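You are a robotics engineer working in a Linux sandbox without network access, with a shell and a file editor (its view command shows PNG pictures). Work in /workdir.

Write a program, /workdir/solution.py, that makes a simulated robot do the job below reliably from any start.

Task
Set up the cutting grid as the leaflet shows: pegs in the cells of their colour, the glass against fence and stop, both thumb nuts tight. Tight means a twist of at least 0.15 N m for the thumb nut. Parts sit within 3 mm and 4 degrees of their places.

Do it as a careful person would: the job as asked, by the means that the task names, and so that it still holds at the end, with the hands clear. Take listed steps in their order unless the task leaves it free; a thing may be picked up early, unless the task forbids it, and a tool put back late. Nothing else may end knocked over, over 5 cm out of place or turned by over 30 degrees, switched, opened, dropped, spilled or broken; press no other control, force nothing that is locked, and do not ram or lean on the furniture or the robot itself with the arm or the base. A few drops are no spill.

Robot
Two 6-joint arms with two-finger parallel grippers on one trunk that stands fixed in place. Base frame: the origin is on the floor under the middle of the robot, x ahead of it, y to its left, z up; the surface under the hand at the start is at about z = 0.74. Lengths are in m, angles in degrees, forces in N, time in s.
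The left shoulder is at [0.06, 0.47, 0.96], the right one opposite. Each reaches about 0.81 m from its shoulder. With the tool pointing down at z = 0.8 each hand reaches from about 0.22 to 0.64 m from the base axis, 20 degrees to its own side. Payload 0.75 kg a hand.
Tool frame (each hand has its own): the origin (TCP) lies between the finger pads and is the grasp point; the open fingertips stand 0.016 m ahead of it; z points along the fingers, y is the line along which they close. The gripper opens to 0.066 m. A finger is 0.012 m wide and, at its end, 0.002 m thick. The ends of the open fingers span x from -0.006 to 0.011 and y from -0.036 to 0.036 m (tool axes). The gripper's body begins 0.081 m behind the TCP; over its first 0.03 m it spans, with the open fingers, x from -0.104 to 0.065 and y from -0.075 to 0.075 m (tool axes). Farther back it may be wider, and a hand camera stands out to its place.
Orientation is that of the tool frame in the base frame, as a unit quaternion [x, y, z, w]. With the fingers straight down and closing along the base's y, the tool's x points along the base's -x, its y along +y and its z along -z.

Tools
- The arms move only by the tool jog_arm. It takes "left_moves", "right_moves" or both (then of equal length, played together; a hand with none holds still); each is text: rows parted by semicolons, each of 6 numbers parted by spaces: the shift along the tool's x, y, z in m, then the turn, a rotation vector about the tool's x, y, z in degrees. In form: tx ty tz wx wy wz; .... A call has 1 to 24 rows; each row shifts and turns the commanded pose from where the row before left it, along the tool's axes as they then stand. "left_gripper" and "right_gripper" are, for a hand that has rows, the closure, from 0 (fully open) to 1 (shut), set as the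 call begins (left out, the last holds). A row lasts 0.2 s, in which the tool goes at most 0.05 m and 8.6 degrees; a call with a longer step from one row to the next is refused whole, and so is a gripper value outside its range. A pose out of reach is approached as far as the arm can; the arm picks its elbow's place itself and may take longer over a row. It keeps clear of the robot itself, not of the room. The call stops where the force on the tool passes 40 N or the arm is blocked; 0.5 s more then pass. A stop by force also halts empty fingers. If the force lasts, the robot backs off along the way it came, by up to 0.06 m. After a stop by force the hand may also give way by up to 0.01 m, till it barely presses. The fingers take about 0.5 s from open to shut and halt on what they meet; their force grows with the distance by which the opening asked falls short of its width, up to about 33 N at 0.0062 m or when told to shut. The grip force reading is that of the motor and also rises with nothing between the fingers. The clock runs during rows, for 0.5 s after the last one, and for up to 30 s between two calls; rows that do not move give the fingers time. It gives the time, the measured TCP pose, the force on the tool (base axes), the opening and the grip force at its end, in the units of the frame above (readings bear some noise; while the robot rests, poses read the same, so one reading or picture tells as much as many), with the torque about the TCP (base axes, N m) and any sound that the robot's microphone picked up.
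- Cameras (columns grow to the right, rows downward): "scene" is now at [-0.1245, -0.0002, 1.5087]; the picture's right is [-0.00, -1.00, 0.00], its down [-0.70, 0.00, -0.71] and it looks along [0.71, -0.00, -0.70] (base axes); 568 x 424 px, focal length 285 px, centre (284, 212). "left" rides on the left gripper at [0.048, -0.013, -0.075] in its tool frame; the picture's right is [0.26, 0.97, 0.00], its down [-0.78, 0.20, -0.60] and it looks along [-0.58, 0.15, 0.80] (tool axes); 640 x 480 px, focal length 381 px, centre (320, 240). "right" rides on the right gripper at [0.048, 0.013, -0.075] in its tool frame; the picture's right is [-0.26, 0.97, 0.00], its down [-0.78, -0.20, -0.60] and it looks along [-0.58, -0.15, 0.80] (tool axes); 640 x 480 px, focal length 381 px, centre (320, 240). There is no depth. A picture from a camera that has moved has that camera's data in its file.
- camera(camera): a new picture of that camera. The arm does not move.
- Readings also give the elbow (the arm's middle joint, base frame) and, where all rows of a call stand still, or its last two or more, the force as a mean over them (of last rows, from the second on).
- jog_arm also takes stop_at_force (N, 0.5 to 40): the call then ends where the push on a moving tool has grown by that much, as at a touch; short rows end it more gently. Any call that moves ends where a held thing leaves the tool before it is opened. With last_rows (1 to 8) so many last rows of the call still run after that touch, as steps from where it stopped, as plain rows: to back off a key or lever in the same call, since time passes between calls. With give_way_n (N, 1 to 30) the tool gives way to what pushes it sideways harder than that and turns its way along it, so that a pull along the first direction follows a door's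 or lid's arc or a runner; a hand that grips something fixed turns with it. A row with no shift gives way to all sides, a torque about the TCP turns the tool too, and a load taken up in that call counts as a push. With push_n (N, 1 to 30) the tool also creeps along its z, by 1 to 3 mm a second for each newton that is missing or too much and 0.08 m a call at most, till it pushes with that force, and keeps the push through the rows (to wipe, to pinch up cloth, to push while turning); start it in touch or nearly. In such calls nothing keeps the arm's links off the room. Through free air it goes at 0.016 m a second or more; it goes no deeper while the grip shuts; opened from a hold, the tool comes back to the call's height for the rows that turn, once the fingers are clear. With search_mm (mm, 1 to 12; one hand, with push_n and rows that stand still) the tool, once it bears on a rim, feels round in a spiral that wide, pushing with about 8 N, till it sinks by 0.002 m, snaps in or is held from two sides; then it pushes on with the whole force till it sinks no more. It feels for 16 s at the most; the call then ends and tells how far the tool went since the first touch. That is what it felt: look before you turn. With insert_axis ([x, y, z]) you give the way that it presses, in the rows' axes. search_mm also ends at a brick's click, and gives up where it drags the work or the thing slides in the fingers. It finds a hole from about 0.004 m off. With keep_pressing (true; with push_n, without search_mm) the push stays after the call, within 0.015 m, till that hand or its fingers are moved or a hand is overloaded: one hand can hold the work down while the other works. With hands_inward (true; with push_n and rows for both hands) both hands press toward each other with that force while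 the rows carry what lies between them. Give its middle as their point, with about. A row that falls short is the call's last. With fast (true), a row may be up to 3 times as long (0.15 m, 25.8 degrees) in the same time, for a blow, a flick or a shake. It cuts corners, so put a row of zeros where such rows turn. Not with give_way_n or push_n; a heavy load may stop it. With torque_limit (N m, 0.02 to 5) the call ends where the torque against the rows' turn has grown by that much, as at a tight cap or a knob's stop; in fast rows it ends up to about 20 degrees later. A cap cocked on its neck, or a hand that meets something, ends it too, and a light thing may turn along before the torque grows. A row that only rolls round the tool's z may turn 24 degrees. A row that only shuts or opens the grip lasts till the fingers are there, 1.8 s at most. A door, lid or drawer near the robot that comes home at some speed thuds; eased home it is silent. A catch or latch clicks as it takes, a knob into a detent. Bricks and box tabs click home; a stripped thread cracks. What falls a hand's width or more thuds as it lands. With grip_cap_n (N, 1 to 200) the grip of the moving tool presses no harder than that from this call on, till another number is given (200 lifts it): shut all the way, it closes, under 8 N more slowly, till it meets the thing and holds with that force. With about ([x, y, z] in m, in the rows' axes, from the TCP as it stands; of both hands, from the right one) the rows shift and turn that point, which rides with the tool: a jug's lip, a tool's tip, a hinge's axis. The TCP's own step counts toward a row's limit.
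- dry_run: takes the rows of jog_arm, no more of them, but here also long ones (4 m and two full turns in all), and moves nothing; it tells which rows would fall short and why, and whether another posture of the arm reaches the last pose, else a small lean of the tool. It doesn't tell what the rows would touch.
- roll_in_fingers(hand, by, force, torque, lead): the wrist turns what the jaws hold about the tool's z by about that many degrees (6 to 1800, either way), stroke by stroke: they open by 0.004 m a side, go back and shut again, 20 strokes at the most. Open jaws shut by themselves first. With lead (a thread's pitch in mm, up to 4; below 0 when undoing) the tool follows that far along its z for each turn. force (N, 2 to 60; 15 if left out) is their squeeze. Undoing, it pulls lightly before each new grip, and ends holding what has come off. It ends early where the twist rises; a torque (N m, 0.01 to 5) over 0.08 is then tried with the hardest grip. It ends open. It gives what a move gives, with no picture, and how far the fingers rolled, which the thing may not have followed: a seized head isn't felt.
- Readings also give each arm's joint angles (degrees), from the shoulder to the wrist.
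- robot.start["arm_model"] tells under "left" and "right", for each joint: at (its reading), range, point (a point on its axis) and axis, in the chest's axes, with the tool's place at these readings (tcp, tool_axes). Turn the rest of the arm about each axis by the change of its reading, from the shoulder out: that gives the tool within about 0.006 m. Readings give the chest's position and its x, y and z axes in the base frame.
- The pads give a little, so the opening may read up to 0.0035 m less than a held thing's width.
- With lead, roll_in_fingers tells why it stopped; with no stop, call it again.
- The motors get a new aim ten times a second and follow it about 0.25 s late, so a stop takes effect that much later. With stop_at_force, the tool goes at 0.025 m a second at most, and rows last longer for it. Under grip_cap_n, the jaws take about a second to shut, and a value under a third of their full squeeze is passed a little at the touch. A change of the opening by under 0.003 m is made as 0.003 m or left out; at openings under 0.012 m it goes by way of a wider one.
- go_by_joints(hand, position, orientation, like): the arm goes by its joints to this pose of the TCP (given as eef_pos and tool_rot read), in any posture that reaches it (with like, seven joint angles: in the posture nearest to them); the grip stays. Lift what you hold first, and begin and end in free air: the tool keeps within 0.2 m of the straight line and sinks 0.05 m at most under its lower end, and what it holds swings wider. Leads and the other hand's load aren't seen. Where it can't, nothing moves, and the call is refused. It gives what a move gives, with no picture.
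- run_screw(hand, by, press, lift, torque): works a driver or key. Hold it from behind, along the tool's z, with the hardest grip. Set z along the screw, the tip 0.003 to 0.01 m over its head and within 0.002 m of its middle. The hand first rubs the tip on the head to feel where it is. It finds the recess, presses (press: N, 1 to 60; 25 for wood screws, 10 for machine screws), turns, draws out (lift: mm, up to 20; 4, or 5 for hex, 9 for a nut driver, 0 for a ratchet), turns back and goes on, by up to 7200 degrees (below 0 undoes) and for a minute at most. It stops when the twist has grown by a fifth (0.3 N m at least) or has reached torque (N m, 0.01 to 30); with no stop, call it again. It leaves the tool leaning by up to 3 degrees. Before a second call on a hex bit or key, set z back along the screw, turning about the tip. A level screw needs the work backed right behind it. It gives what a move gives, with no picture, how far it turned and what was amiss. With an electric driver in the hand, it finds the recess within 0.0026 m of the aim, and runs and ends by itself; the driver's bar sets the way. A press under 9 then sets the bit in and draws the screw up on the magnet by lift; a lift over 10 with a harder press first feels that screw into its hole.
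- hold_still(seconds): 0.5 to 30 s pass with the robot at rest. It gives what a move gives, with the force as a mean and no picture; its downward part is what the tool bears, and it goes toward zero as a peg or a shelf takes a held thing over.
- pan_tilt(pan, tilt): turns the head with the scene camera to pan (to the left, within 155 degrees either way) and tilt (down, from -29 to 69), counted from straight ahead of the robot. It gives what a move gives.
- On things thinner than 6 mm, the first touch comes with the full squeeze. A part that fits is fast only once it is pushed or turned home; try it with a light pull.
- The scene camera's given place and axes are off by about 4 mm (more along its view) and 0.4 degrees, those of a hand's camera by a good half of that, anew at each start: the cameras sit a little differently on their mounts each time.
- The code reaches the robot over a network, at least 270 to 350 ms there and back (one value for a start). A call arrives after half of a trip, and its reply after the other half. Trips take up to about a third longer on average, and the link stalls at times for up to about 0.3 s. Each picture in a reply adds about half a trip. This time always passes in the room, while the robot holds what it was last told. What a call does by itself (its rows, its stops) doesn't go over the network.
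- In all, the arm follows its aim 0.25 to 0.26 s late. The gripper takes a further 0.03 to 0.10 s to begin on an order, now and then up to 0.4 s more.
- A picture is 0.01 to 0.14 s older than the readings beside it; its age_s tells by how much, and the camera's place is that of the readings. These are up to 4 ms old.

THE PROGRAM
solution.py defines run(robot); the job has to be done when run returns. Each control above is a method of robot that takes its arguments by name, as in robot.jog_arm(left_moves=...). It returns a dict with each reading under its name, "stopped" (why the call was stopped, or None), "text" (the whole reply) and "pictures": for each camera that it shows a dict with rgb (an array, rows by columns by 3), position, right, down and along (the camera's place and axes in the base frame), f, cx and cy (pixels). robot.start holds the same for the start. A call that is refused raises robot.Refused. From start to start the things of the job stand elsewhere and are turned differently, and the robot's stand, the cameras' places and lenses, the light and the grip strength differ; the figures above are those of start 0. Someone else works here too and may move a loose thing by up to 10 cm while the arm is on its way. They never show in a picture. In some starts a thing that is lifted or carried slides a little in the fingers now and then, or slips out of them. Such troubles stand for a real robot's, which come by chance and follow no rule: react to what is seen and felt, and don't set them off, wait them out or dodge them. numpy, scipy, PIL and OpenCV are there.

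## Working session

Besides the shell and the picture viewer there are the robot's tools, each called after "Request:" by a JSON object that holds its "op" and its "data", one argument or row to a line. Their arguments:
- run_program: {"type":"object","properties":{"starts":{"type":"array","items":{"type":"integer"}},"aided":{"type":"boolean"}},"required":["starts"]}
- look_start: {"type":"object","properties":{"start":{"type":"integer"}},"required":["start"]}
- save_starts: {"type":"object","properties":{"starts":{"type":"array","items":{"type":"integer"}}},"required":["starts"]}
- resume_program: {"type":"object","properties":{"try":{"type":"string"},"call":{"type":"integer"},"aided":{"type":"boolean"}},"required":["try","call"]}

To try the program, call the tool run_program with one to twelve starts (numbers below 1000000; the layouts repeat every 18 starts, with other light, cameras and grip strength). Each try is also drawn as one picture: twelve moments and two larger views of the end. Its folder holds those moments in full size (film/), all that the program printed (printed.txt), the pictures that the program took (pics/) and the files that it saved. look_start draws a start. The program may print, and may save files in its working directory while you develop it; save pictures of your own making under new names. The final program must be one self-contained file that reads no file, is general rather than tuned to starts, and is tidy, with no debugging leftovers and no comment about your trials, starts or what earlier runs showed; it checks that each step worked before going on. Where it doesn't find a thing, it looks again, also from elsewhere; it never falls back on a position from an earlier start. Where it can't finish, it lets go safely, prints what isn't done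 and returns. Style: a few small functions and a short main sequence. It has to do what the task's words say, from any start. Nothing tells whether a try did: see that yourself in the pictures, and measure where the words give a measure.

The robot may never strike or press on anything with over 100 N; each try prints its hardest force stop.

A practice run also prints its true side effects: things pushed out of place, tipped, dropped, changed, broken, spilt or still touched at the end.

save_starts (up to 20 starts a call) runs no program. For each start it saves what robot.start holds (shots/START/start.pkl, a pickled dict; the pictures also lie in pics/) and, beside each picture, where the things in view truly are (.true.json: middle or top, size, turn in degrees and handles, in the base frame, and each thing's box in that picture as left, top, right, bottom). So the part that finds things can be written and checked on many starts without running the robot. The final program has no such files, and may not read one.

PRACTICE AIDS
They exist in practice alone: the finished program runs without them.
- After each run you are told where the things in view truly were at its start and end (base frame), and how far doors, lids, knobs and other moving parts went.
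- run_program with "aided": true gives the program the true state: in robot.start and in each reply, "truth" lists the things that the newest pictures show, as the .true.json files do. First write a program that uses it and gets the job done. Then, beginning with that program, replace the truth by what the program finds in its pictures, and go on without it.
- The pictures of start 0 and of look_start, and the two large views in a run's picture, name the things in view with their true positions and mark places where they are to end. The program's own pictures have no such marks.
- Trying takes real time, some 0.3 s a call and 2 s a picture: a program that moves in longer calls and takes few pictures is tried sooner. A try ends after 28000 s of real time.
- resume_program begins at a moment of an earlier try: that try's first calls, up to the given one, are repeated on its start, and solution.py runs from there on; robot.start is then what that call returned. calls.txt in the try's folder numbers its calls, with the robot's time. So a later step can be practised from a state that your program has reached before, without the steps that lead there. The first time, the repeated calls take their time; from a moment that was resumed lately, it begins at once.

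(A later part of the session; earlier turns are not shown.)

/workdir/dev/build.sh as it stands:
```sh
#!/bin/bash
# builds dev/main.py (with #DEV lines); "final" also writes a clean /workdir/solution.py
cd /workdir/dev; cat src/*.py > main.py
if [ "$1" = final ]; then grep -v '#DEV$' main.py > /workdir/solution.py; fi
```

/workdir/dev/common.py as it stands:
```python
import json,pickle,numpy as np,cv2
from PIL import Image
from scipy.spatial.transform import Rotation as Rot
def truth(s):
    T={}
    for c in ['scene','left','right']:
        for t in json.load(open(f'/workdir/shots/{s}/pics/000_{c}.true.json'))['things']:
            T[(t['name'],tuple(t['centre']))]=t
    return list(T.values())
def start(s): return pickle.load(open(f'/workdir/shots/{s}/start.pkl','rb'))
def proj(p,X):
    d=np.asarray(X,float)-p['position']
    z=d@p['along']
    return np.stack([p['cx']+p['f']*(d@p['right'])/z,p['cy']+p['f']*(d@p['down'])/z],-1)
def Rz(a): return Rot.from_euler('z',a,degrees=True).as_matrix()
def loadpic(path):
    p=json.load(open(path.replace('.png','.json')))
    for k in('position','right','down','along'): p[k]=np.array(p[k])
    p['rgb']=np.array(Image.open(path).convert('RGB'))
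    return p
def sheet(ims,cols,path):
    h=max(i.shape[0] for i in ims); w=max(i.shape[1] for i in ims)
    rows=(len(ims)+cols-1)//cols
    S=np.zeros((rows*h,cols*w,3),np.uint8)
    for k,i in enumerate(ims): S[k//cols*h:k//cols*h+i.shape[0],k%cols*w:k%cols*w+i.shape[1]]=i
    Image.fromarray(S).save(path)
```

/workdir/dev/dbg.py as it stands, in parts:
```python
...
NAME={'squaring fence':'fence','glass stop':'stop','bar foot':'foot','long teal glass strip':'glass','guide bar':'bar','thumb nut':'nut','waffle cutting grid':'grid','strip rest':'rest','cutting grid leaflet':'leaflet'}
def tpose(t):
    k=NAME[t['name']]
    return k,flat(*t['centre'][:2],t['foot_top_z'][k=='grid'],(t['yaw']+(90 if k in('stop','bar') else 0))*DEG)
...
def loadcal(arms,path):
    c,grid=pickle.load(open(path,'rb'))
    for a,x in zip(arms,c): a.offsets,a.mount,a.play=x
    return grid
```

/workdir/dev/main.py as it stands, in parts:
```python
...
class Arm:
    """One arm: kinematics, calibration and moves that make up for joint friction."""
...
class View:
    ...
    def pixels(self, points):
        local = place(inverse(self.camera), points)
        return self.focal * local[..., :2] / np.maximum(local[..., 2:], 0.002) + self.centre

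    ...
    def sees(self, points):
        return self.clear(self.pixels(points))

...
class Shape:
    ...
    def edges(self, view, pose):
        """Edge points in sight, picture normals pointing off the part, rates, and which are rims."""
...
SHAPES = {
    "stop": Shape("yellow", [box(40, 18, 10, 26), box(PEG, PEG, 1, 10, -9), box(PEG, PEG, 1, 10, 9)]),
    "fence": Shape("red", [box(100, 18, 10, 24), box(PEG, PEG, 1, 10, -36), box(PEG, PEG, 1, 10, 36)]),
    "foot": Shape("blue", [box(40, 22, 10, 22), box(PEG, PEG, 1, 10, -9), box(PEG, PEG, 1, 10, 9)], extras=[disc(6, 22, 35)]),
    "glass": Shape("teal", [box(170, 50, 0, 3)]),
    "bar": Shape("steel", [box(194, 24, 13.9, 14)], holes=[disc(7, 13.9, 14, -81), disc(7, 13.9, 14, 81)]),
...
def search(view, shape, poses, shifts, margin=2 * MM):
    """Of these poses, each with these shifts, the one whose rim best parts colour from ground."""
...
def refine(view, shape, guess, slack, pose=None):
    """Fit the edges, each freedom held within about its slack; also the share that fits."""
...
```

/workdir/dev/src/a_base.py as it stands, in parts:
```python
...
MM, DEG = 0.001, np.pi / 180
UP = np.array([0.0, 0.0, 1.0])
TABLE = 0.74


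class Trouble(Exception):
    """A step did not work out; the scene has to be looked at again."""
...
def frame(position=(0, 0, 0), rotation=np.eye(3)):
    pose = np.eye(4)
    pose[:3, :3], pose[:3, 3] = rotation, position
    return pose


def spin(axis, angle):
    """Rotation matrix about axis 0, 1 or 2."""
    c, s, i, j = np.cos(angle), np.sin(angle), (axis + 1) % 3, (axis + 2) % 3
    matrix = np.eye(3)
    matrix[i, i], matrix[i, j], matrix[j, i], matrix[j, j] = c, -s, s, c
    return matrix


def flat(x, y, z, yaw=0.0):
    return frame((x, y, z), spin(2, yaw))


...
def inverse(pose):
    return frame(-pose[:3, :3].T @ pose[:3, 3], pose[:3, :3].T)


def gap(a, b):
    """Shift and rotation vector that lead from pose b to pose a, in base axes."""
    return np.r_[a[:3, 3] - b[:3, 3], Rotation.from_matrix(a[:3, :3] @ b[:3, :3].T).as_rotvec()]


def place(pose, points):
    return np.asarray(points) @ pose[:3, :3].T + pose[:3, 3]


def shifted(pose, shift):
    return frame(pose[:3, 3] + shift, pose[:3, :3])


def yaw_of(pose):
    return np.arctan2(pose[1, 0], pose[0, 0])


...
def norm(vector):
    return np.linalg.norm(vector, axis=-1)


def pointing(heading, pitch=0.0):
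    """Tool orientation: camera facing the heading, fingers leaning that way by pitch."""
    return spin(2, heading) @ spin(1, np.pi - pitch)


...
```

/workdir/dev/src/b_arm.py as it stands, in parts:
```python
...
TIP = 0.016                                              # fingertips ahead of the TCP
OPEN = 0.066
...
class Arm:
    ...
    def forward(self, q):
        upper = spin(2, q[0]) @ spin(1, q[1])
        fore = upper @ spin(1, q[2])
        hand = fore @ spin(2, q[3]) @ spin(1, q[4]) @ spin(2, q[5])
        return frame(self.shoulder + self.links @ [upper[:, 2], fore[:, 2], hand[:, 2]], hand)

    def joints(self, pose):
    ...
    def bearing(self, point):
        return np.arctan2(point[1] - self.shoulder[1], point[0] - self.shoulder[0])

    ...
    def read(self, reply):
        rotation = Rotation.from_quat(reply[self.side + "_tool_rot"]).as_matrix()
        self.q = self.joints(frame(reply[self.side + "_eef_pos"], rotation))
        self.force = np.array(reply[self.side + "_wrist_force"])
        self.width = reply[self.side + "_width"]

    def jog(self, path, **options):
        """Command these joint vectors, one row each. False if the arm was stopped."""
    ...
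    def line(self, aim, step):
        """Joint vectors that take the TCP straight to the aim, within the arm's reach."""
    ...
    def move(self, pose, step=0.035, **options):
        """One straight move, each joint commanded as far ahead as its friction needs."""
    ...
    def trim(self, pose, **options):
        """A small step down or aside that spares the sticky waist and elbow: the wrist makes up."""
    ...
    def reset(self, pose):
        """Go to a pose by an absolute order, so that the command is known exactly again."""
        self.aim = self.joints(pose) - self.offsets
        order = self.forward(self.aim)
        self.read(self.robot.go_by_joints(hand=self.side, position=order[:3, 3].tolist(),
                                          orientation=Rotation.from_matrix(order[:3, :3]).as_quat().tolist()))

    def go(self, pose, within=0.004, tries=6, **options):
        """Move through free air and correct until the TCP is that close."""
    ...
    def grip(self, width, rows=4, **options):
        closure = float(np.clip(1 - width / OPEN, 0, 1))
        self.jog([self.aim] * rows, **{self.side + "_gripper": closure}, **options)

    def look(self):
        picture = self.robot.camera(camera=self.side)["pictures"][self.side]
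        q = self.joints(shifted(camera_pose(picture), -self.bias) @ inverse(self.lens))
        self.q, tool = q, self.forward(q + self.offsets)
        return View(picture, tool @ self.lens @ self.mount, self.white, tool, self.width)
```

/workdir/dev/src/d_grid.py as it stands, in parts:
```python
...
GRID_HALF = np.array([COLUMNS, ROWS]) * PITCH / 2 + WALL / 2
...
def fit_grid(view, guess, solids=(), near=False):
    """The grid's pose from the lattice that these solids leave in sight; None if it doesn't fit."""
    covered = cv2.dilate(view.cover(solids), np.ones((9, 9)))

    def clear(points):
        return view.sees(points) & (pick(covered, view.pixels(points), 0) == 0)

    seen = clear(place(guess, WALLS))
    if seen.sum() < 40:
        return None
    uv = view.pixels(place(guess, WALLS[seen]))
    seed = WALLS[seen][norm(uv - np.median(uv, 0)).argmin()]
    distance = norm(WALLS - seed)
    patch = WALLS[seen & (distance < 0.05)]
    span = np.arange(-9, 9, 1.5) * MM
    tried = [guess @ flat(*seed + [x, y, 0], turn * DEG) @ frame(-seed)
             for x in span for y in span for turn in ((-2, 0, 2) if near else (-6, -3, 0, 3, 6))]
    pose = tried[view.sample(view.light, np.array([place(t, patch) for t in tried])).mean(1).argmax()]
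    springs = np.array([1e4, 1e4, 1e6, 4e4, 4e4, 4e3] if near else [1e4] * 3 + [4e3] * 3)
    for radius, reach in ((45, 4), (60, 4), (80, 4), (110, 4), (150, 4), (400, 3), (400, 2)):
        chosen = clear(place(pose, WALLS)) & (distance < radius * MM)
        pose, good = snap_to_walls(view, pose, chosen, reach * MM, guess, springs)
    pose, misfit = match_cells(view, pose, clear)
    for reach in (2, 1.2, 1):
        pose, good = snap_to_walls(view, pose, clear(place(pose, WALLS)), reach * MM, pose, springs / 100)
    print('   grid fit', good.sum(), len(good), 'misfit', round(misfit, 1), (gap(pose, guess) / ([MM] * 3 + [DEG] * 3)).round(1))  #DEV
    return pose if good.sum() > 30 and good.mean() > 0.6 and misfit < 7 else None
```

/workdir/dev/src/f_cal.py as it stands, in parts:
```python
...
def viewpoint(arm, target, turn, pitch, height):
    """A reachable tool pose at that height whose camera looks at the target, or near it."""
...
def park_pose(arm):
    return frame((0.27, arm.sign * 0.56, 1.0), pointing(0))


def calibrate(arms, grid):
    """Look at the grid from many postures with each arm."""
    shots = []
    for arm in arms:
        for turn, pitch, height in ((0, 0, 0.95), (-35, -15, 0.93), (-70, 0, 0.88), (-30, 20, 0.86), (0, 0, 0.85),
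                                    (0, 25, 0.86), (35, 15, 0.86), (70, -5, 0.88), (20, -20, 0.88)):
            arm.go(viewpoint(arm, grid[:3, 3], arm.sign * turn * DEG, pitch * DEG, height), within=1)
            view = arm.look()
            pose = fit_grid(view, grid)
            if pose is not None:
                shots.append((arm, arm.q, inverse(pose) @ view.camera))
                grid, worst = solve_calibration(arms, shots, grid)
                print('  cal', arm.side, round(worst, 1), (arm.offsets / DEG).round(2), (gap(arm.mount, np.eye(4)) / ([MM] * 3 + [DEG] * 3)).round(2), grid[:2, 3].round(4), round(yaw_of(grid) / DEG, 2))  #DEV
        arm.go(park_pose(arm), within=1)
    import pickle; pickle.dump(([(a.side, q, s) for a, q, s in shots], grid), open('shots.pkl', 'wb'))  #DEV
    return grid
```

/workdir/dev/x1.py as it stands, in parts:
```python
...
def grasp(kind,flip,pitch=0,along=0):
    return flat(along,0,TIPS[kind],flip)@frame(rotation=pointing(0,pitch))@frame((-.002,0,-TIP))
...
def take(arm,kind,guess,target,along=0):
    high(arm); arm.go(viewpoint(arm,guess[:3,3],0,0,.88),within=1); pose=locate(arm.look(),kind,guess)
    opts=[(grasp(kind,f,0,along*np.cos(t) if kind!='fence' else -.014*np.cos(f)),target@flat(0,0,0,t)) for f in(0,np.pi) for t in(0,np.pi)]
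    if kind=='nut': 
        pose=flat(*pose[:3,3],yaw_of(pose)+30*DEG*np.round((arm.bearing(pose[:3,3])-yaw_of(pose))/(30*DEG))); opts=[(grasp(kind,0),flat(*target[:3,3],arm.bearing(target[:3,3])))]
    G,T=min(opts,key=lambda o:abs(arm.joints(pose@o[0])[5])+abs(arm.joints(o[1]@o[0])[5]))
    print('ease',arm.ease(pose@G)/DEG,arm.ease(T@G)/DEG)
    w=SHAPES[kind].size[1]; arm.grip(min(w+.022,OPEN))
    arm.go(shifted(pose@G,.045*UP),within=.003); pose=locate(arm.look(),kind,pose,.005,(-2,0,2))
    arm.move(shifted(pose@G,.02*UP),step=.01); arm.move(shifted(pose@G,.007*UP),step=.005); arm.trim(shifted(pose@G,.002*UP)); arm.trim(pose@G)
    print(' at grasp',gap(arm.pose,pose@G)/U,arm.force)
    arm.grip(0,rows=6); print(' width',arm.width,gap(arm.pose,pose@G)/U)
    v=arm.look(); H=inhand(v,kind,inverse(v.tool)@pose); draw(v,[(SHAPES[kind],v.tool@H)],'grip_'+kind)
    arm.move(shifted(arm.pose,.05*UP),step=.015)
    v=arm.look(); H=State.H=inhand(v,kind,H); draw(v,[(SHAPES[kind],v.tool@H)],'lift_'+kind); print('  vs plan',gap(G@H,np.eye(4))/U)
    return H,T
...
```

View /workdir/dev/v.png

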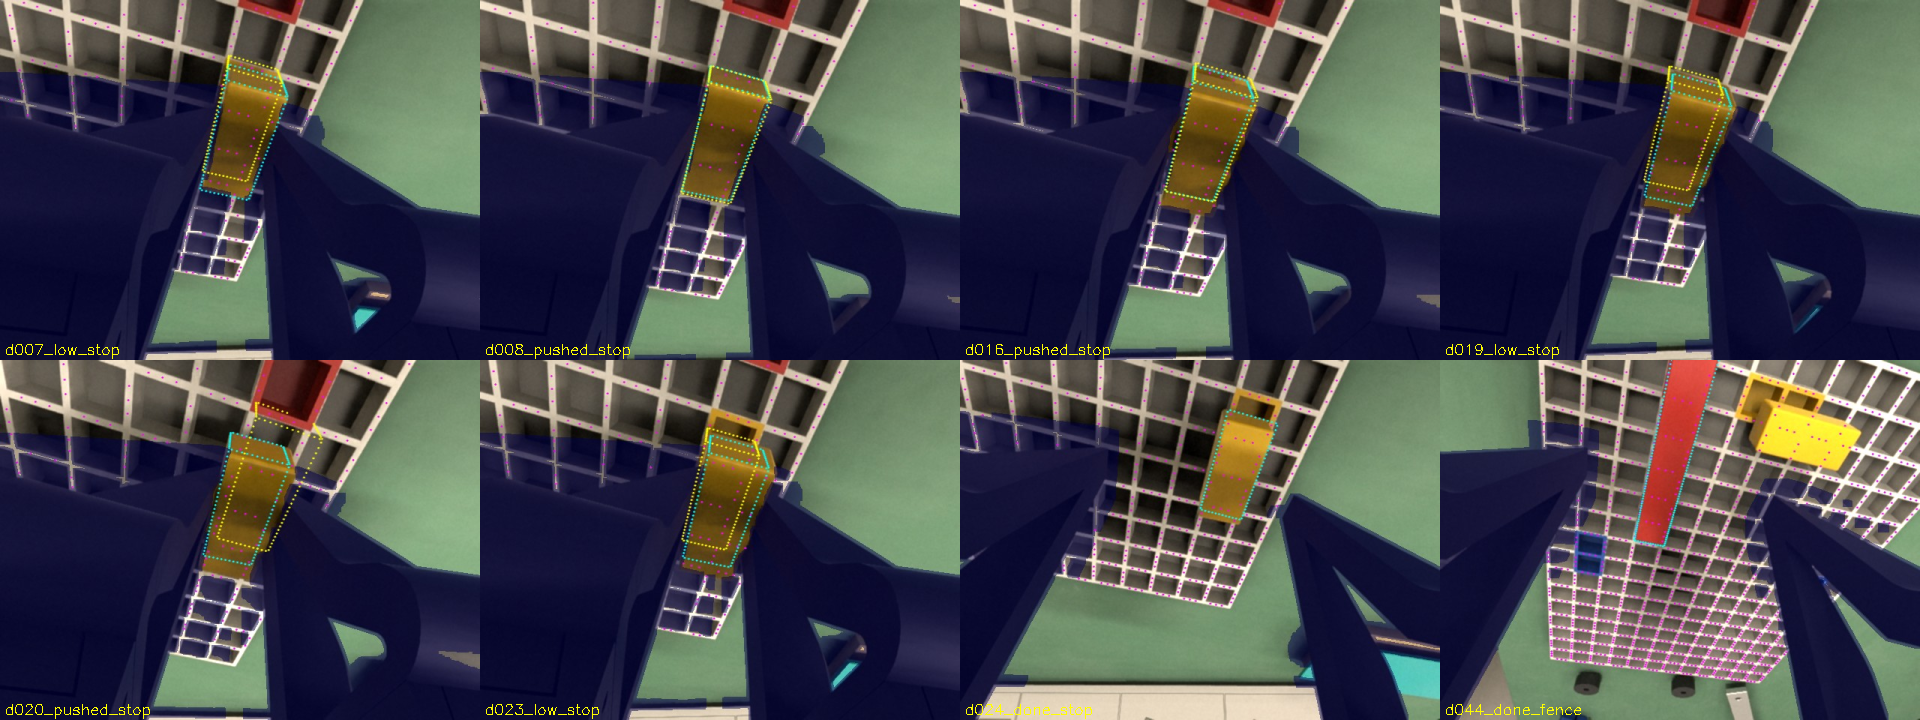

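```bash
cd /workdir/dev && python lay.py && python -c "
from common import *
from main import *
class F: start=start(0)
a=Arm(F,'left'); print(a.links,a.shoulder); print(F.start['arm_model']['left']['range'])"
```

```text
0 ['nut 0.62/58']
1 ['foot 0.58/-43', 'bar 0.60/-61', 'nut 0.64/-59']
2 []
3 []
4 []
5 ['foot 0.65/12']
6 ['nut 0.70/84']
7 ['bar 0.59/8', 'nut 0.63/88']
8 ['bar 0.62/-72', 'nut 0.65/58']
9 ['glass 0.61/73']
10 ['glass 0.59/-56', 'nut 0.61/49']
11 ['bar 0.65/-27', 'nut 0.62/-22']
12 []
13 ['nut 0.68/19', 'nut 0.62/50']
14 []
15 []
16 ['foot 0.64/-86']
17 ['nut 0.58/-18']
[0.30584313 0.3000145  0.19972376] [0.06   0.4702 0.9598]
[[-175.0, 175.0], [-104.0, 70.0], [0.0, 0.0], [2.0, 178.0], [-175.0, 175.0], [-105.0, 126.0], [-175.0, 175.0]]
```

View /workdir/dev/v.png

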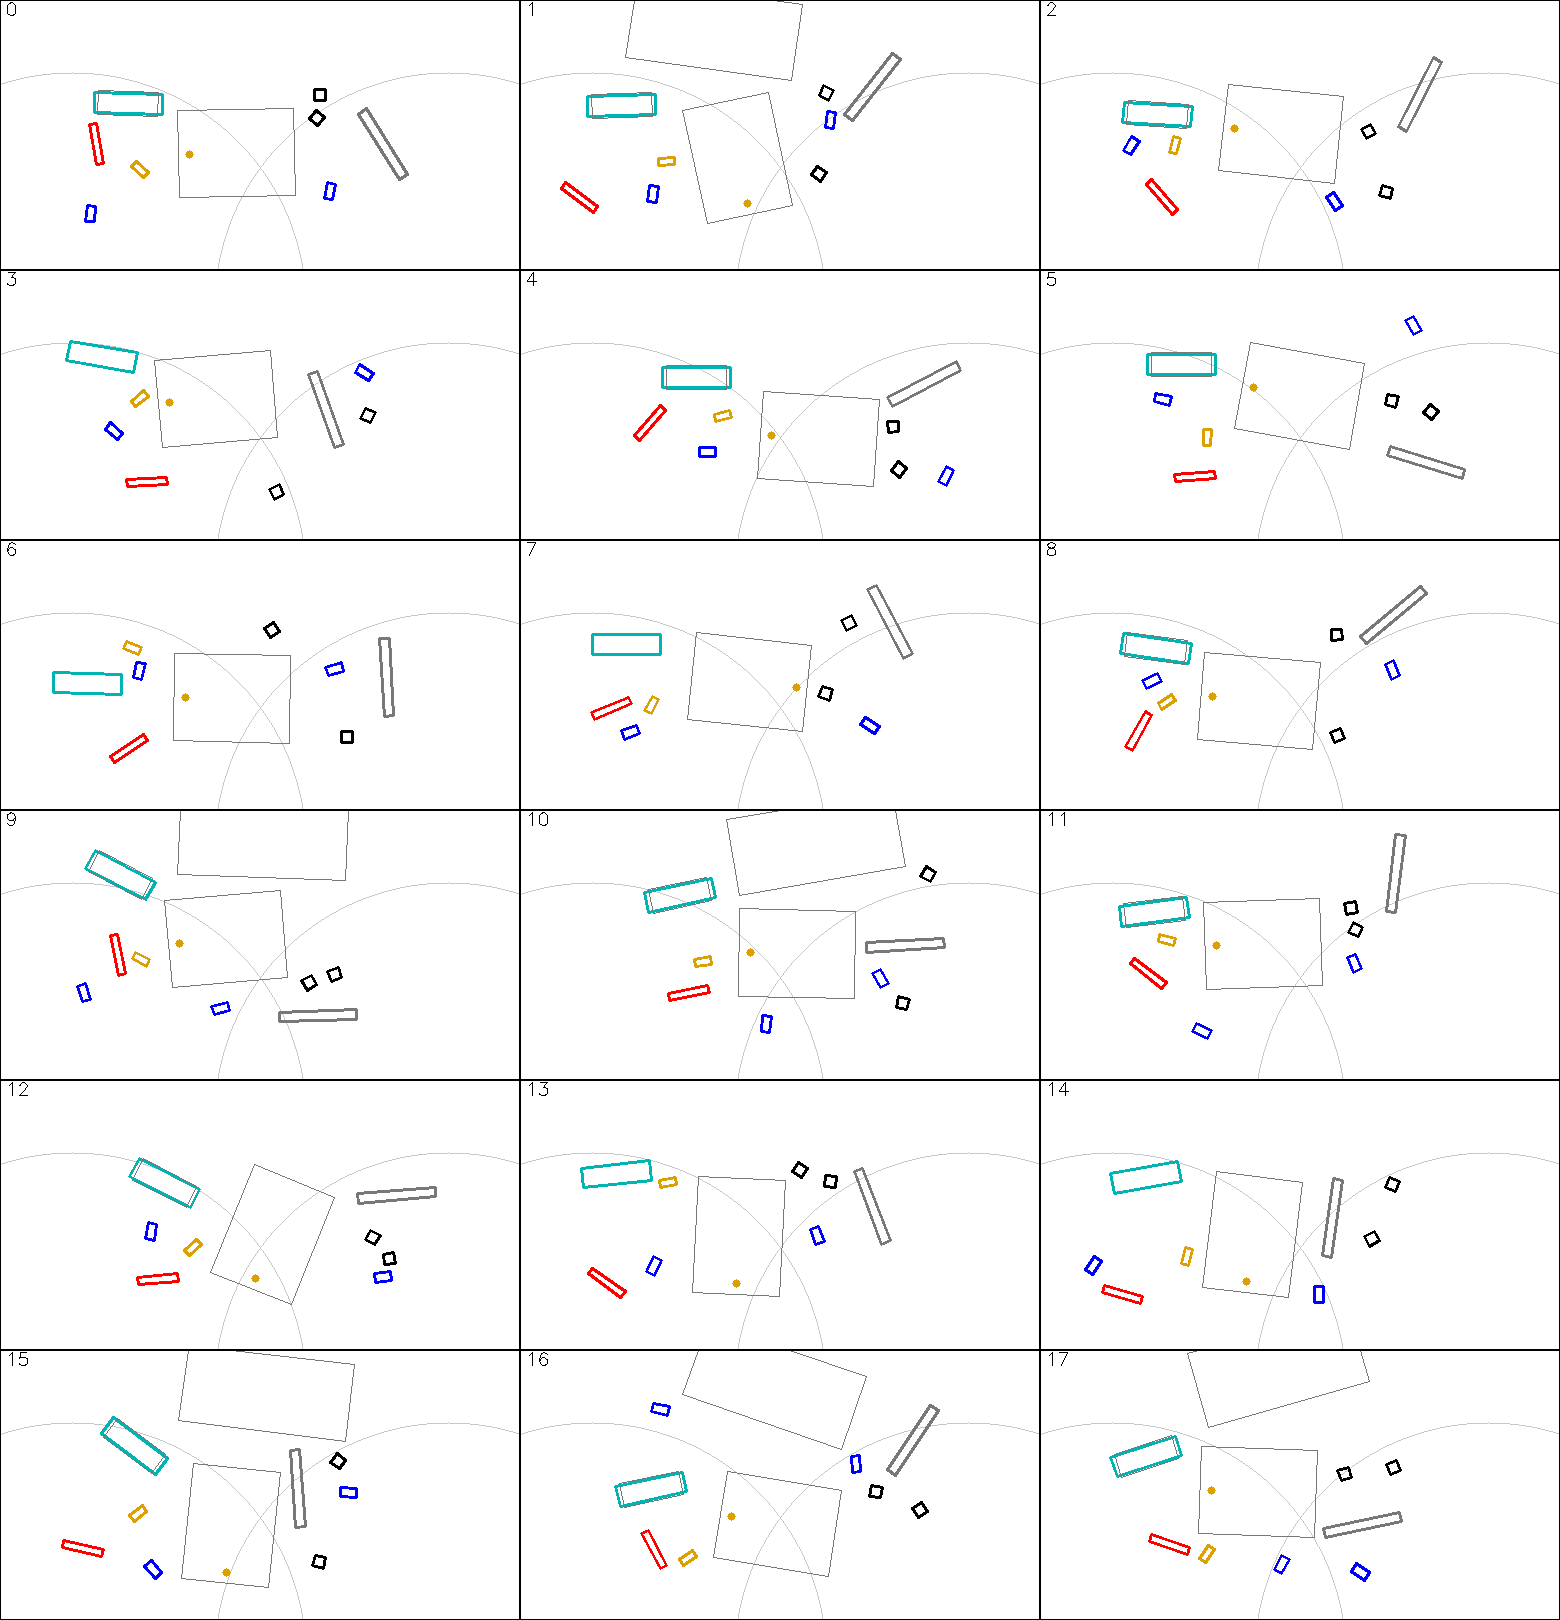

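```bash
cd /workdir/dev && ls ../runs/005_start0/pics/*.png | xargs -n1 basename | tr '\n' ' '; python - <<'E'
from common import *
L=pickle.load(open('/workdir/runs/005_start0/log.pkl','rb'))
ims=[]
for e in L:
    if e[0]=='pic' and e[1]!='scene':
        print(e[2],end='|')
        if 'glass strip' in str(e[2]): ims.append(np.clip(e[3]['rgb']*1.4,0,255).astype(np.uint8))
sheet(ims[:6],3,'v.png')
E
```

```text
000_left.png 000_right.png 000_scene.png 003_scene.png 004_scene.png 007_left.png 012_left.png 017_left.png 022_left.png 025_scene.png 028_left.png 033_left.png 038_left.png 043_left.png 046_scene.png 049_left.png 054_left.png 059_left.png 064_left.png 068_scene.png 071_right.png 076_right.png 081_right.png 086_right.png 090_scene.png 093_left.png 098_left.png 103_left.png 108_left.png 111_scene.png 114_right.png 119_right.png 123_right.png 128_right.png 132_scene.png 135_right.png 140_right.png 144_right.png 149_right.png 152_scene.png 155_right.png 159_right.png 164_right.png 180_left.png squaring fence|squaring fence|squaring fence|squaring fence|glass stop|glass stop|glass stop|glass stop|bar foot|bar foot|bar foot|bar foot|bar foot|bar foot|bar foot|bar foot|long teal glass strip|long teal glass strip|long teal glass strip|long teal glass strip|guide bar|guide bar|guide bar|guide bar|thumb nut|thumb nut|thumb nut|thumb nut|thumb nut|thumb nut|thumb nut|push|
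```

View /workdir/dev/v.png

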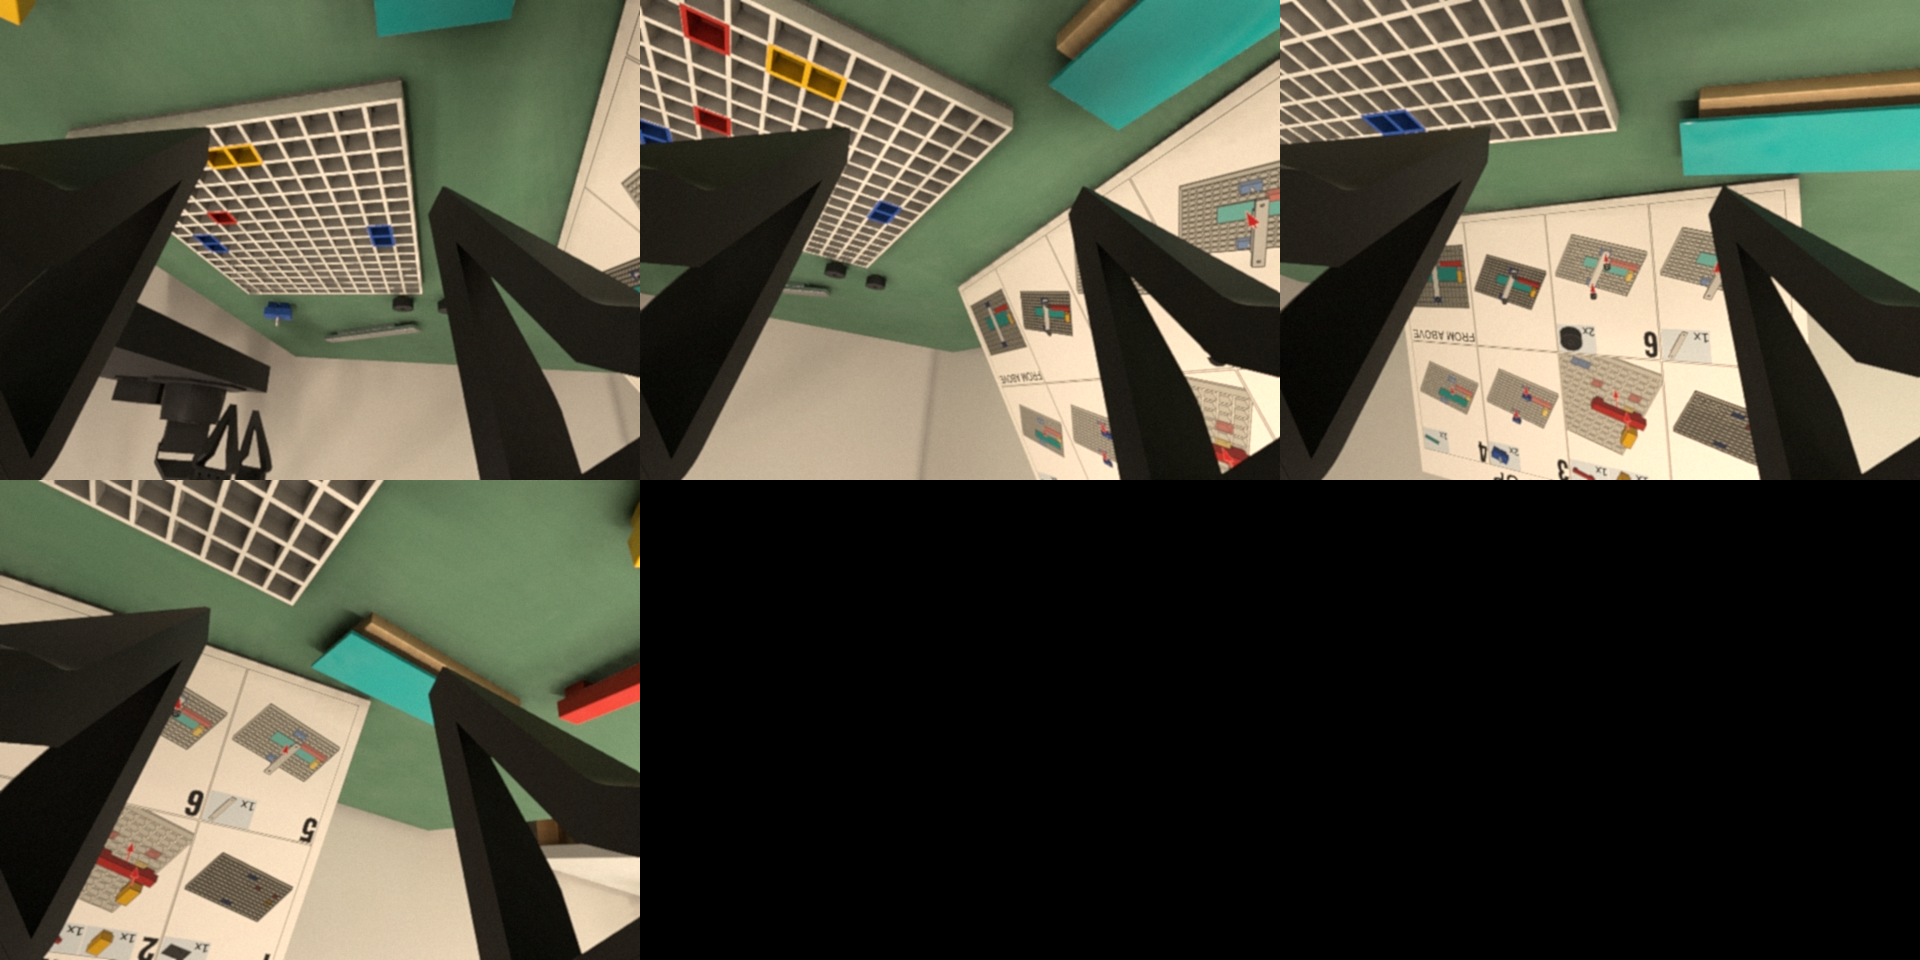

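```bash
cd /workdir/dev && cat > src/g_hand.py <<'E'
# ---------------------------------------------------------------- handling parts

TRAVEL = TABLE + 0.10                                    # TCP height between places
TIPS = {"stop": 13.5 * MM, "fence": 13 * MM, "foot": 12.5 * MM, "glass": 0.3 * MM, "bar": 5 * MM, "nut": 5.5 * MM}
UNITS = np.array([MM] * 3 + [DEG] * 3)


def lattice(radius, step):
    span = np.arange(-radius, radius + step / 2, step)
    return np.array([(x, y, 0) for x in span for y in span])


def locate(view, kind, guess, radius, turn):
    """Pose of a part that stands upright at the height of the guess and near it."""
    poses = [guess @ flat(0, 0, 0, a * turn) for a in np.linspace(-1, 1, 7)]
    pose, contrast = search(view, SHAPES[kind], poses, lattice(radius, radius / 10))
    pose, share = refine(view, SHAPES[kind], pose, np.array([10, 10, 0.3, 0.1, 0.1, 10]) * UNITS)
    log('  locate', kind, round(contrast, 2), round(share, 2), gap(pose, guess) / UNITS); draw(view, [(SHAPES[kind], pose)], 'loc_' + kind)  #DEV
    if contrast < 0.3 or share < 0.4:
        raise Trouble(f"the {kind} is not where it was seen")
    return pose


class Held:
    """A part in the fingers: its pose in the tool frame, kept up to date from pictures."""

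    def __init__(self, arm, kind, pose):
        self.arm, self.kind, self.shape, self.width = arm, kind, SHAPES[kind], arm.width
        view = arm.look()
        self.first = self.hold = inverse(view.tool) @ self.fit(view, pose, (4, 4, 0.3, 0.3, 0.3, 4))
        self.slip = np.zeros(6)
        self.bias = inverse(self.fit(view, view.tool @ self.hold, (5, 2, 5, 1, 6, 1))) @ view.tool @ self.hold
        log('  gripped', kind, self.width, gap(inverse(pose) @ view.tool @ self.hold, np.eye(4)) / UNITS, 'bias', gap(self.bias, np.eye(4)) / UNITS); draw(view, [(self.shape, self.pose)], 'grip_' + kind)  #DEV

    @property
    def pose(self):
        return self.arm.pose @ self.hold

    def fit(self, view, guess, slack):
        pose, self.share = refine(view, self.shape, guess, np.array(slack) * UNITS)
        return pose

    def look(self):
        """A new picture; follows the part if it has slid in the fingers."""
        view = self.arm.look()
        free = self.fit(view, view.tool @ self.hold, (5, 2, 5, 1, 6, 1)) @ self.bias
        self.slip = gap(inverse(view.tool @ self.first) @ free, np.eye(4))
        slid = np.any(np.abs(self.slip) > np.array([3, 3, 2, 3, 2.5, 3]) * UNITS)
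        share = self.share  #DEV
        pose = self.fit(view, free if slid else view.tool @ self.first, (3, 1.5, 0.4, 0.3, 0.4, 1))
        self.hold = inverse(view.tool) @ pose
        log('  in hand', self.kind, self.arm.width, 'free', round(share, 2), self.slip / UNITS, 'SLID' * int(slid), 'tight', round(self.share, 2), gap(inverse(self.first) @ self.hold, np.eye(4)) / UNITS)  #DEV
        if abs(self.arm.width - self.width) > 0.004 or self.share < 0.25:
            raise Trouble(f"the {self.kind} has slipped in the fingers")
        return view

    def tool_for(self, pose, height=0.0):
        return shifted(pose, height * UP) @ inverse(self.hold)


def grasp_pose(kind, turn, pitch=0.0, along=0.0, roll=0.0):
    """Tool pose in the part's frame, with the fingertips at their height."""
    lift = 0.005 * abs(np.sin(pitch))
    return flat(along, 0, TIPS[kind] + lift) @ frame(rotation=pointing(turn, pitch) @ spin(0, roll)) @ frame((0, 0, -TIP))


def span_of(kind, grasp):
    """Width of the part between the fingers."""
    return SHAPES[kind].size[0 if kind != "nut" and abs(grasp[0, 1]) > 0.7 else 1]


def rise(arm):
    """Up to travel height."""
    if arm.pose[2, 3] < TRAVEL - 0.01:
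        arm.move(shifted(arm.pose, (TRAVEL - arm.pose[2, 3]) * UP), step=0.02)


def lower(arm, pose, heights):
    """Settle on a pose from above, in ever finer steps."""
    for height in heights:
        if height > 0.004:
            arm.move(shifted(pose, height * UP), step=0.008)
        else:
            arm.trim(shifted(pose, height * UP))


def pick_up(arm, kind, pose, grasp):
    """Measure the part from ever closer, grip it and lift it."""
    width = span_of(kind, grasp)
    rise(arm)
    arm.grip(OPEN)
    arm.go(viewpoint(arm, pose[:3, 3], 0, 0, TABLE + 0.14), within=1)
    pose = locate(arm.look(), kind, pose, 0.024, 15 * DEG)
    arm.go(shifted(pose @ grasp, 0.045 * UP), within=0.003)
    pose = locate(arm.look(), kind, pose, 0.005, 2 * DEG)
    arm.grip(min(width + 0.018, 0.059))
    lower(arm, pose @ grasp, (0.02, 0.007, 0.002, 0))
    log('  at grasp', gap(arm.pose, pose @ grasp) / UNITS, arm.force)  #DEV
    arm.grip(0, rows=6)
    if abs(arm.width - width + 0.001) > 0.003:
        raise Trouble(f"the fingers did not get the {kind}")
    held = Held(arm, kind, pose)
    arm.move(shifted(arm.pose, 0.03 * UP), step=0.01)
    held.look()
    return held


def let_go(arm, width):
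    """Open the fingers a little and lift them off."""
    arm.grip(min(width + 0.012, OPEN), rows=5)
    rise(arm)
    arm.grip(OPEN)

E
cat > src/i_fit.py <<'E'
# ---------------------------------------------------------------- fitting parts

PLACES = [("stop", flat(-0.117, 0, -0.01, 90 * DEG)), ("fence", flat(-0.081, -0.045, -0.01)),
          ("foot", flat(0, 0.081, -0.01)), ("foot", flat(0, -0.081, -0.01)),
          ("glass", flat(-0.023, -0.011, 0)), ("bar", flat(0, 0, 0.004, 90 * DEG)),
          ("nut", flat(0, 0.081, 0.018)), ("nut", flat(0, -0.081, 0.018))]
ENTRY = {"stop": 0.01, "fence": 0.01, "foot": 0.01, "glass": 0.0, "bar": 0.013, "nut": 0.007}


def watch(bench, held, target, near=True, tag=''):
    """Measure part and grid in one picture; the part's pose relative to its target."""
    view = held.look()
    grid = fit_grid(view, bench.grid, bench.solids() + [place(held.pose, s) for s in held.shape.solids], near)
    if grid is not None:
        bench.grid = grid
    elif not near:
        raise Trouble("the grid is not where it was seen")
    miss = gap(inverse(bench.grid @ target) @ held.pose, np.eye(4))
    log(' ', tag, 'miss', miss / UNITS, held.arm.force); draw(view, [(held.shape, held.pose), (held.shape, bench.grid @ target, (255, 255, 0))], tag + '_' + held.kind, grid)  #DEV
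    return miss


def steer(bench, held, target):
    """Bring the part to just above its target."""
    arm = held.arm
    rise(arm)
    arm.go(held.tool_for(bench.grid @ target, 0.035))
    watch(bench, held, target, near=False, tag='wide')
    lower(arm, held.tool_for(bench.grid @ target), (0.018, 0.007))
    watch(bench, held, target, tag='hover')
    lower(arm, held.tool_for(bench.grid @ target), (0.004, 0.003))
    for _ in range(3):
        miss = watch(bench, held, target, tag='low')
        if norm(miss[:2]) + abs(miss[5]) * held.shape.size[0] / 2 < 0.6 * MM:
            break
        arm.trim(held.tool_for(bench.grid @ target, 0.002))


def sink(arm, depth):
    """Command the tool straight down; what it meets takes a gentle push."""
    aim = arm.joints(shifted(arm.forward(arm.aim), -depth * UP))
    arm.jog(arm.line(aim, 0.002) + [aim] * 2)


def insert(bench, held, target):
    """Lower pegs or holes into their mates, feeling for them if they bear on the rim."""
    arm, entry = held.arm, ENTRY[held.kind]
    steer(bench, held, target @ flat(0, 0, entry))
    for _ in range(5):
        left = (held.pose - bench.grid @ target)[2, 3]
        before = arm.pose[2, 3]
        sink(arm, 0.004)
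        log('  sink', round(left / MM, 1), round((before - arm.pose[2, 3]) / MM, 1), arm.force)  #DEV
        if before - arm.pose[2, 3] < 0.002 and left < entry + 0.001:
            break
    for _ in range(2):
        if watch(bench, held, target, tag='pushed')[2] < 0.003:
            return
        arm.feel(9)
    raise Trouble(f"the {held.kind} does not go in")

E
python - <<'E'
s=open('src/b_arm.py').read()
s=s.replace('''    def look(self):''','''    def feel(self, force):
        """Press down and circle until the held part sinks into its hole."""
        before = self.pose  #DEV
        reply = self.robot.jog_arm(**{self.side + "_moves": ";".join(["0 0 0 0 0 0"] * 3)}, push_n=force, search_mm=4)
        self.read(reply)
        log('  FEEL', gap(self.pose, before) / UNITS, self.force, reply['stopped'], reply['text'][reply['text'].index('head pan'):].split('\\n')[2:])  #DEV
        before = self.pose  #DEV
        self.reset(self.pose)
        log('   reset', gap(self.pose, before) / UNITS, self.force)  #DEV

    def look(self):''')
open('src/b_arm.py','w').write(s)
s=open('src/a_base.py').read()
s=s.replace('''TABLE = 0.74
''','''TABLE = 0.74
from devtools import log, draw  #DEV
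''')
open('src/a_base.py','w').write(s)
s=open('src/d_grid.py').read()
s=s.replace("    print('   grid fit'","    log('   grid fit'")
open('src/d_grid.py','w').write(s)
s=open('src/f_cal.py').read()
s=s.replace("print('  cal'","log('  cal'")
open('src/f_cal.py','w').write(s)
E
cat > devtools.py <<'E'
import numpy as np,cv2
from PIL import Image
np.set_printoptions(suppress=True,linewidth=200,precision=2)
N=[0]; ON=[True]
def log(*a):
    if ON[0]: print(*a,file=open('log.txt','a'))
def draw(v,items,name=None,grid=None):
    if not ON[0]: return
    import main
    im=np.clip(v.rgb*1.4,0,255).astype(np.uint8); im[v.hidden>0]//=2; im[v.hidden>0,2]+=40
    def dots(uv,c):
        for p in uv[(np.abs(uv)<2000).all(1)]: cv2.circle(im,tuple(np.int32(p*16)),12,c,-1,cv2.LINE_AA,4)
    if grid is not None: P=main.place(grid,main.WALLS); dots(v.pixels(P[v.sees(P)]),(255,0,255))
    for shape,pose,*c in items:
        pts,n,r,rim=shape.edges(v,pose); dots(v.pixels(main.place(pose,pts)),c[0] if c else (0,255,255))
    if name:
        N[0]+=1; Image.fromarray(im).save('d%03d_%s.jpg'%(N[0],name),quality=90); log('      [d%03d]'%N[0])
    return im
E
cat > x2.py <<'E'
from dbg import *
from devtools import log,draw
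class Bench:
    def __init__(s,robot,cal):
        s.robot=robot; s.arms=[Arm(robot,k) for k in('left','right')]; s.seated=[]
        for a in s.arms: a.go(park_pose(a),within=1); a.reset(park_pose(a))
        s.grid=loadcal(s.arms,cal)
    def solids(s): return [place(s.grid@p,x) for k,p in s.seated for x in SHAPES[k].solids]
    def truth(s):
        for a in s.arms:
            if norm(gap(a.pose,park_pose(a))[:3])>.03: rise(a); a.go(park_pose(a),within=1)
        return [tpose(t) for t in s.robot.camera(camera='scene')['truth'] if t['name'] in NAME]
    def get(s,kind,side=0):
        return max([p for k,p in s.truth() if k==kind and (kind=='glass' or p[2,3]<.742)],key=lambda p:p[1,3]*side)
    def report(s):
        T=s.truth(); g=[p for k,p in T if k=='grid'][0]
        for k,p in T:
            r=inverse(g)@p
            if k!='grid' and (abs(r[:2,3])<GRID_HALF).all(): log('TRUTH',k,r[:3,3]/MM,round(yaw_of(r)/DEG,1))
    def save(s,name):
        r=s.robot; s.robot=None
        for a in s.arms: a.robot=None
        pickle.dump(s,open(name,'wb')); s.robot=r
        for a in s.arms: a.robot=r
        log('SAVED',name,'t',r.hold_still(seconds=.5)['t'])
def load(robot,name):
    s=pickle.load(open(name,'rb')); s.robot=robot
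    for a in s.arms: a.robot=robot
    return s
def choose(b,arm,kind,pose,target):
    if kind=='nut':
        t=30*DEG*np.round((arm.bearing(pose[:3,3])-yaw_of(pose))/(30*DEG))
        return grasp_pose(kind,t),flat(*target[:3,3],arm.bearing((b.grid@target)[:3,3])-yaw_of(b.grid)-t)
    opts=[(grasp_pose(kind,f,0,{'fence':-.014*np.cos(f),'glass':.01*np.cos(t)}.get(kind,0)),target@flat(0,0,0,t)) for f in(0,np.pi) for t in(0,np.pi)]
    G,T=min(opts,key=lambda o:abs(arm.joints(pose@o[0])[5])+abs(arm.joints(b.grid@o[1]@o[0])[5]))
    log('elbows',arm.joints(pose@G)[2]/DEG,arm.joints(b.grid@T@G)[2]/DEG)
    return G,T
def take(b,arm,i,side=0):
    kind,target=PLACES[i]; log('=====',kind)
    for _ in range(3):
        try:
            pose=b.get(kind,side); G,T=choose(b,arm,kind,pose,target); return pick_up(arm,kind,pose,G),T
        except Trouble as e: log('TROUBLE',e); arm.grip(OPEN)
def peg(b,arm,i,side=0):
    held,T=take(b,arm,i,side); insert(b,held,T); let_go(arm,held.width); b.seated.append(PLACES[i])
E
./build.sh; cd ..; cat > solution.py <<'E'
import sys; sys.path.insert(0,'/workdir/dev')
from x2 import *
def run(robot):
    b=Bench(robot,'/workdir/dev/cal4.pkl'); L,R=b.arms
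    peg(b,L,0); peg(b,L,1); peg(b,R,2,-1); peg(b,L,3,1); b.report(); b.save('s1.pkl')
E
```

```text
(no output)
```

Request:
{"op": "run_program", "data": {
  "starts": [4],
  "aided": true
}}

```text
start 4: the program crashed; ended at 178 s after 83 calls; force stops 0; side effects: cg grid is still touched; cg fence is still touched; picture: runs/021_start4/film.png
truly, at the start (base frame, m): waffle cutting grid middle [0.402, -0.096, 0.748], turned -94.0 degrees; squaring fence middle [0.443, 0.325, 0.752], turned 139.0 degrees; glass stop middle [0.46, 0.143, 0.753], turned -167.0 degrees; bar foot middle [0.37, 0.182, 0.757], turned -91.0 degrees; bar foot middle [0.31, -0.416, 0.757], turned -27.0 degrees; long teal glass strip middle [0.556, 0.21, 0.759], turned -90.0 degrees; guide bar middle [0.54, -0.361, 0.747], turned 28.0 degrees; thumb nut middle [0.433, -0.283, 0.748], turned -176.0 degrees; thumb nut middle [0.326, -0.297, 0.748], turned 140.0 degrees; strip rest middle [0.556, 0.21, 0.749], turned -90.0 degrees
truly, at the end (base frame, m): waffle cutting grid middle [0.407, -0.097, 0.748], turned -95.0 degrees; squaring fence middle [0.363, -0.018, 0.769], turned 85.0 degrees; glass stop middle [0.418, 0.019, 0.759], turned -95.0 degrees; bar foot middle [0.37, 0.182, 0.757], turned -91.0 degrees; bar foot middle [0.31, -0.416, 0.757], turned -27.0 degrees; long teal glass strip middle [0.556, 0.21, 0.759], turned -90.0 degrees; guide bar middle [0.54, -0.361, 0.747], turned 28.0 degrees; thumb nut middle [0.433, -0.283, 0.748], turned -176.0 degrees; thumb nut middle [0.326, -0.297, 0.748], turned 140.0 degrees; cutting grid leaflet middle [0.757, 0.005, 0.873], turned -75.0 degrees
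Traceback (most recent call last):
  File "solution.py", line 5, in run
    peg(b,L,0); peg(b,L,1); peg(b,R,2,-1); peg(b,L,3,1); b.report(); b.save('s1.pkl')
                ~~~^^^^^^^
  File "/workdir/dev/x2.py", line 45, in peg
    held,T=take(b,arm,i,side); insert(b,held,T); let_go(arm,held.width); b.seated.append(PLACES[i])
                               ~~~~~~^^^^^^^^^^
  File "/workdir/dev/main.py", line 766, in insert
    raise Trouble(f"the {held.kind} does not go in")
main.Trouble: the fence does not go in
```

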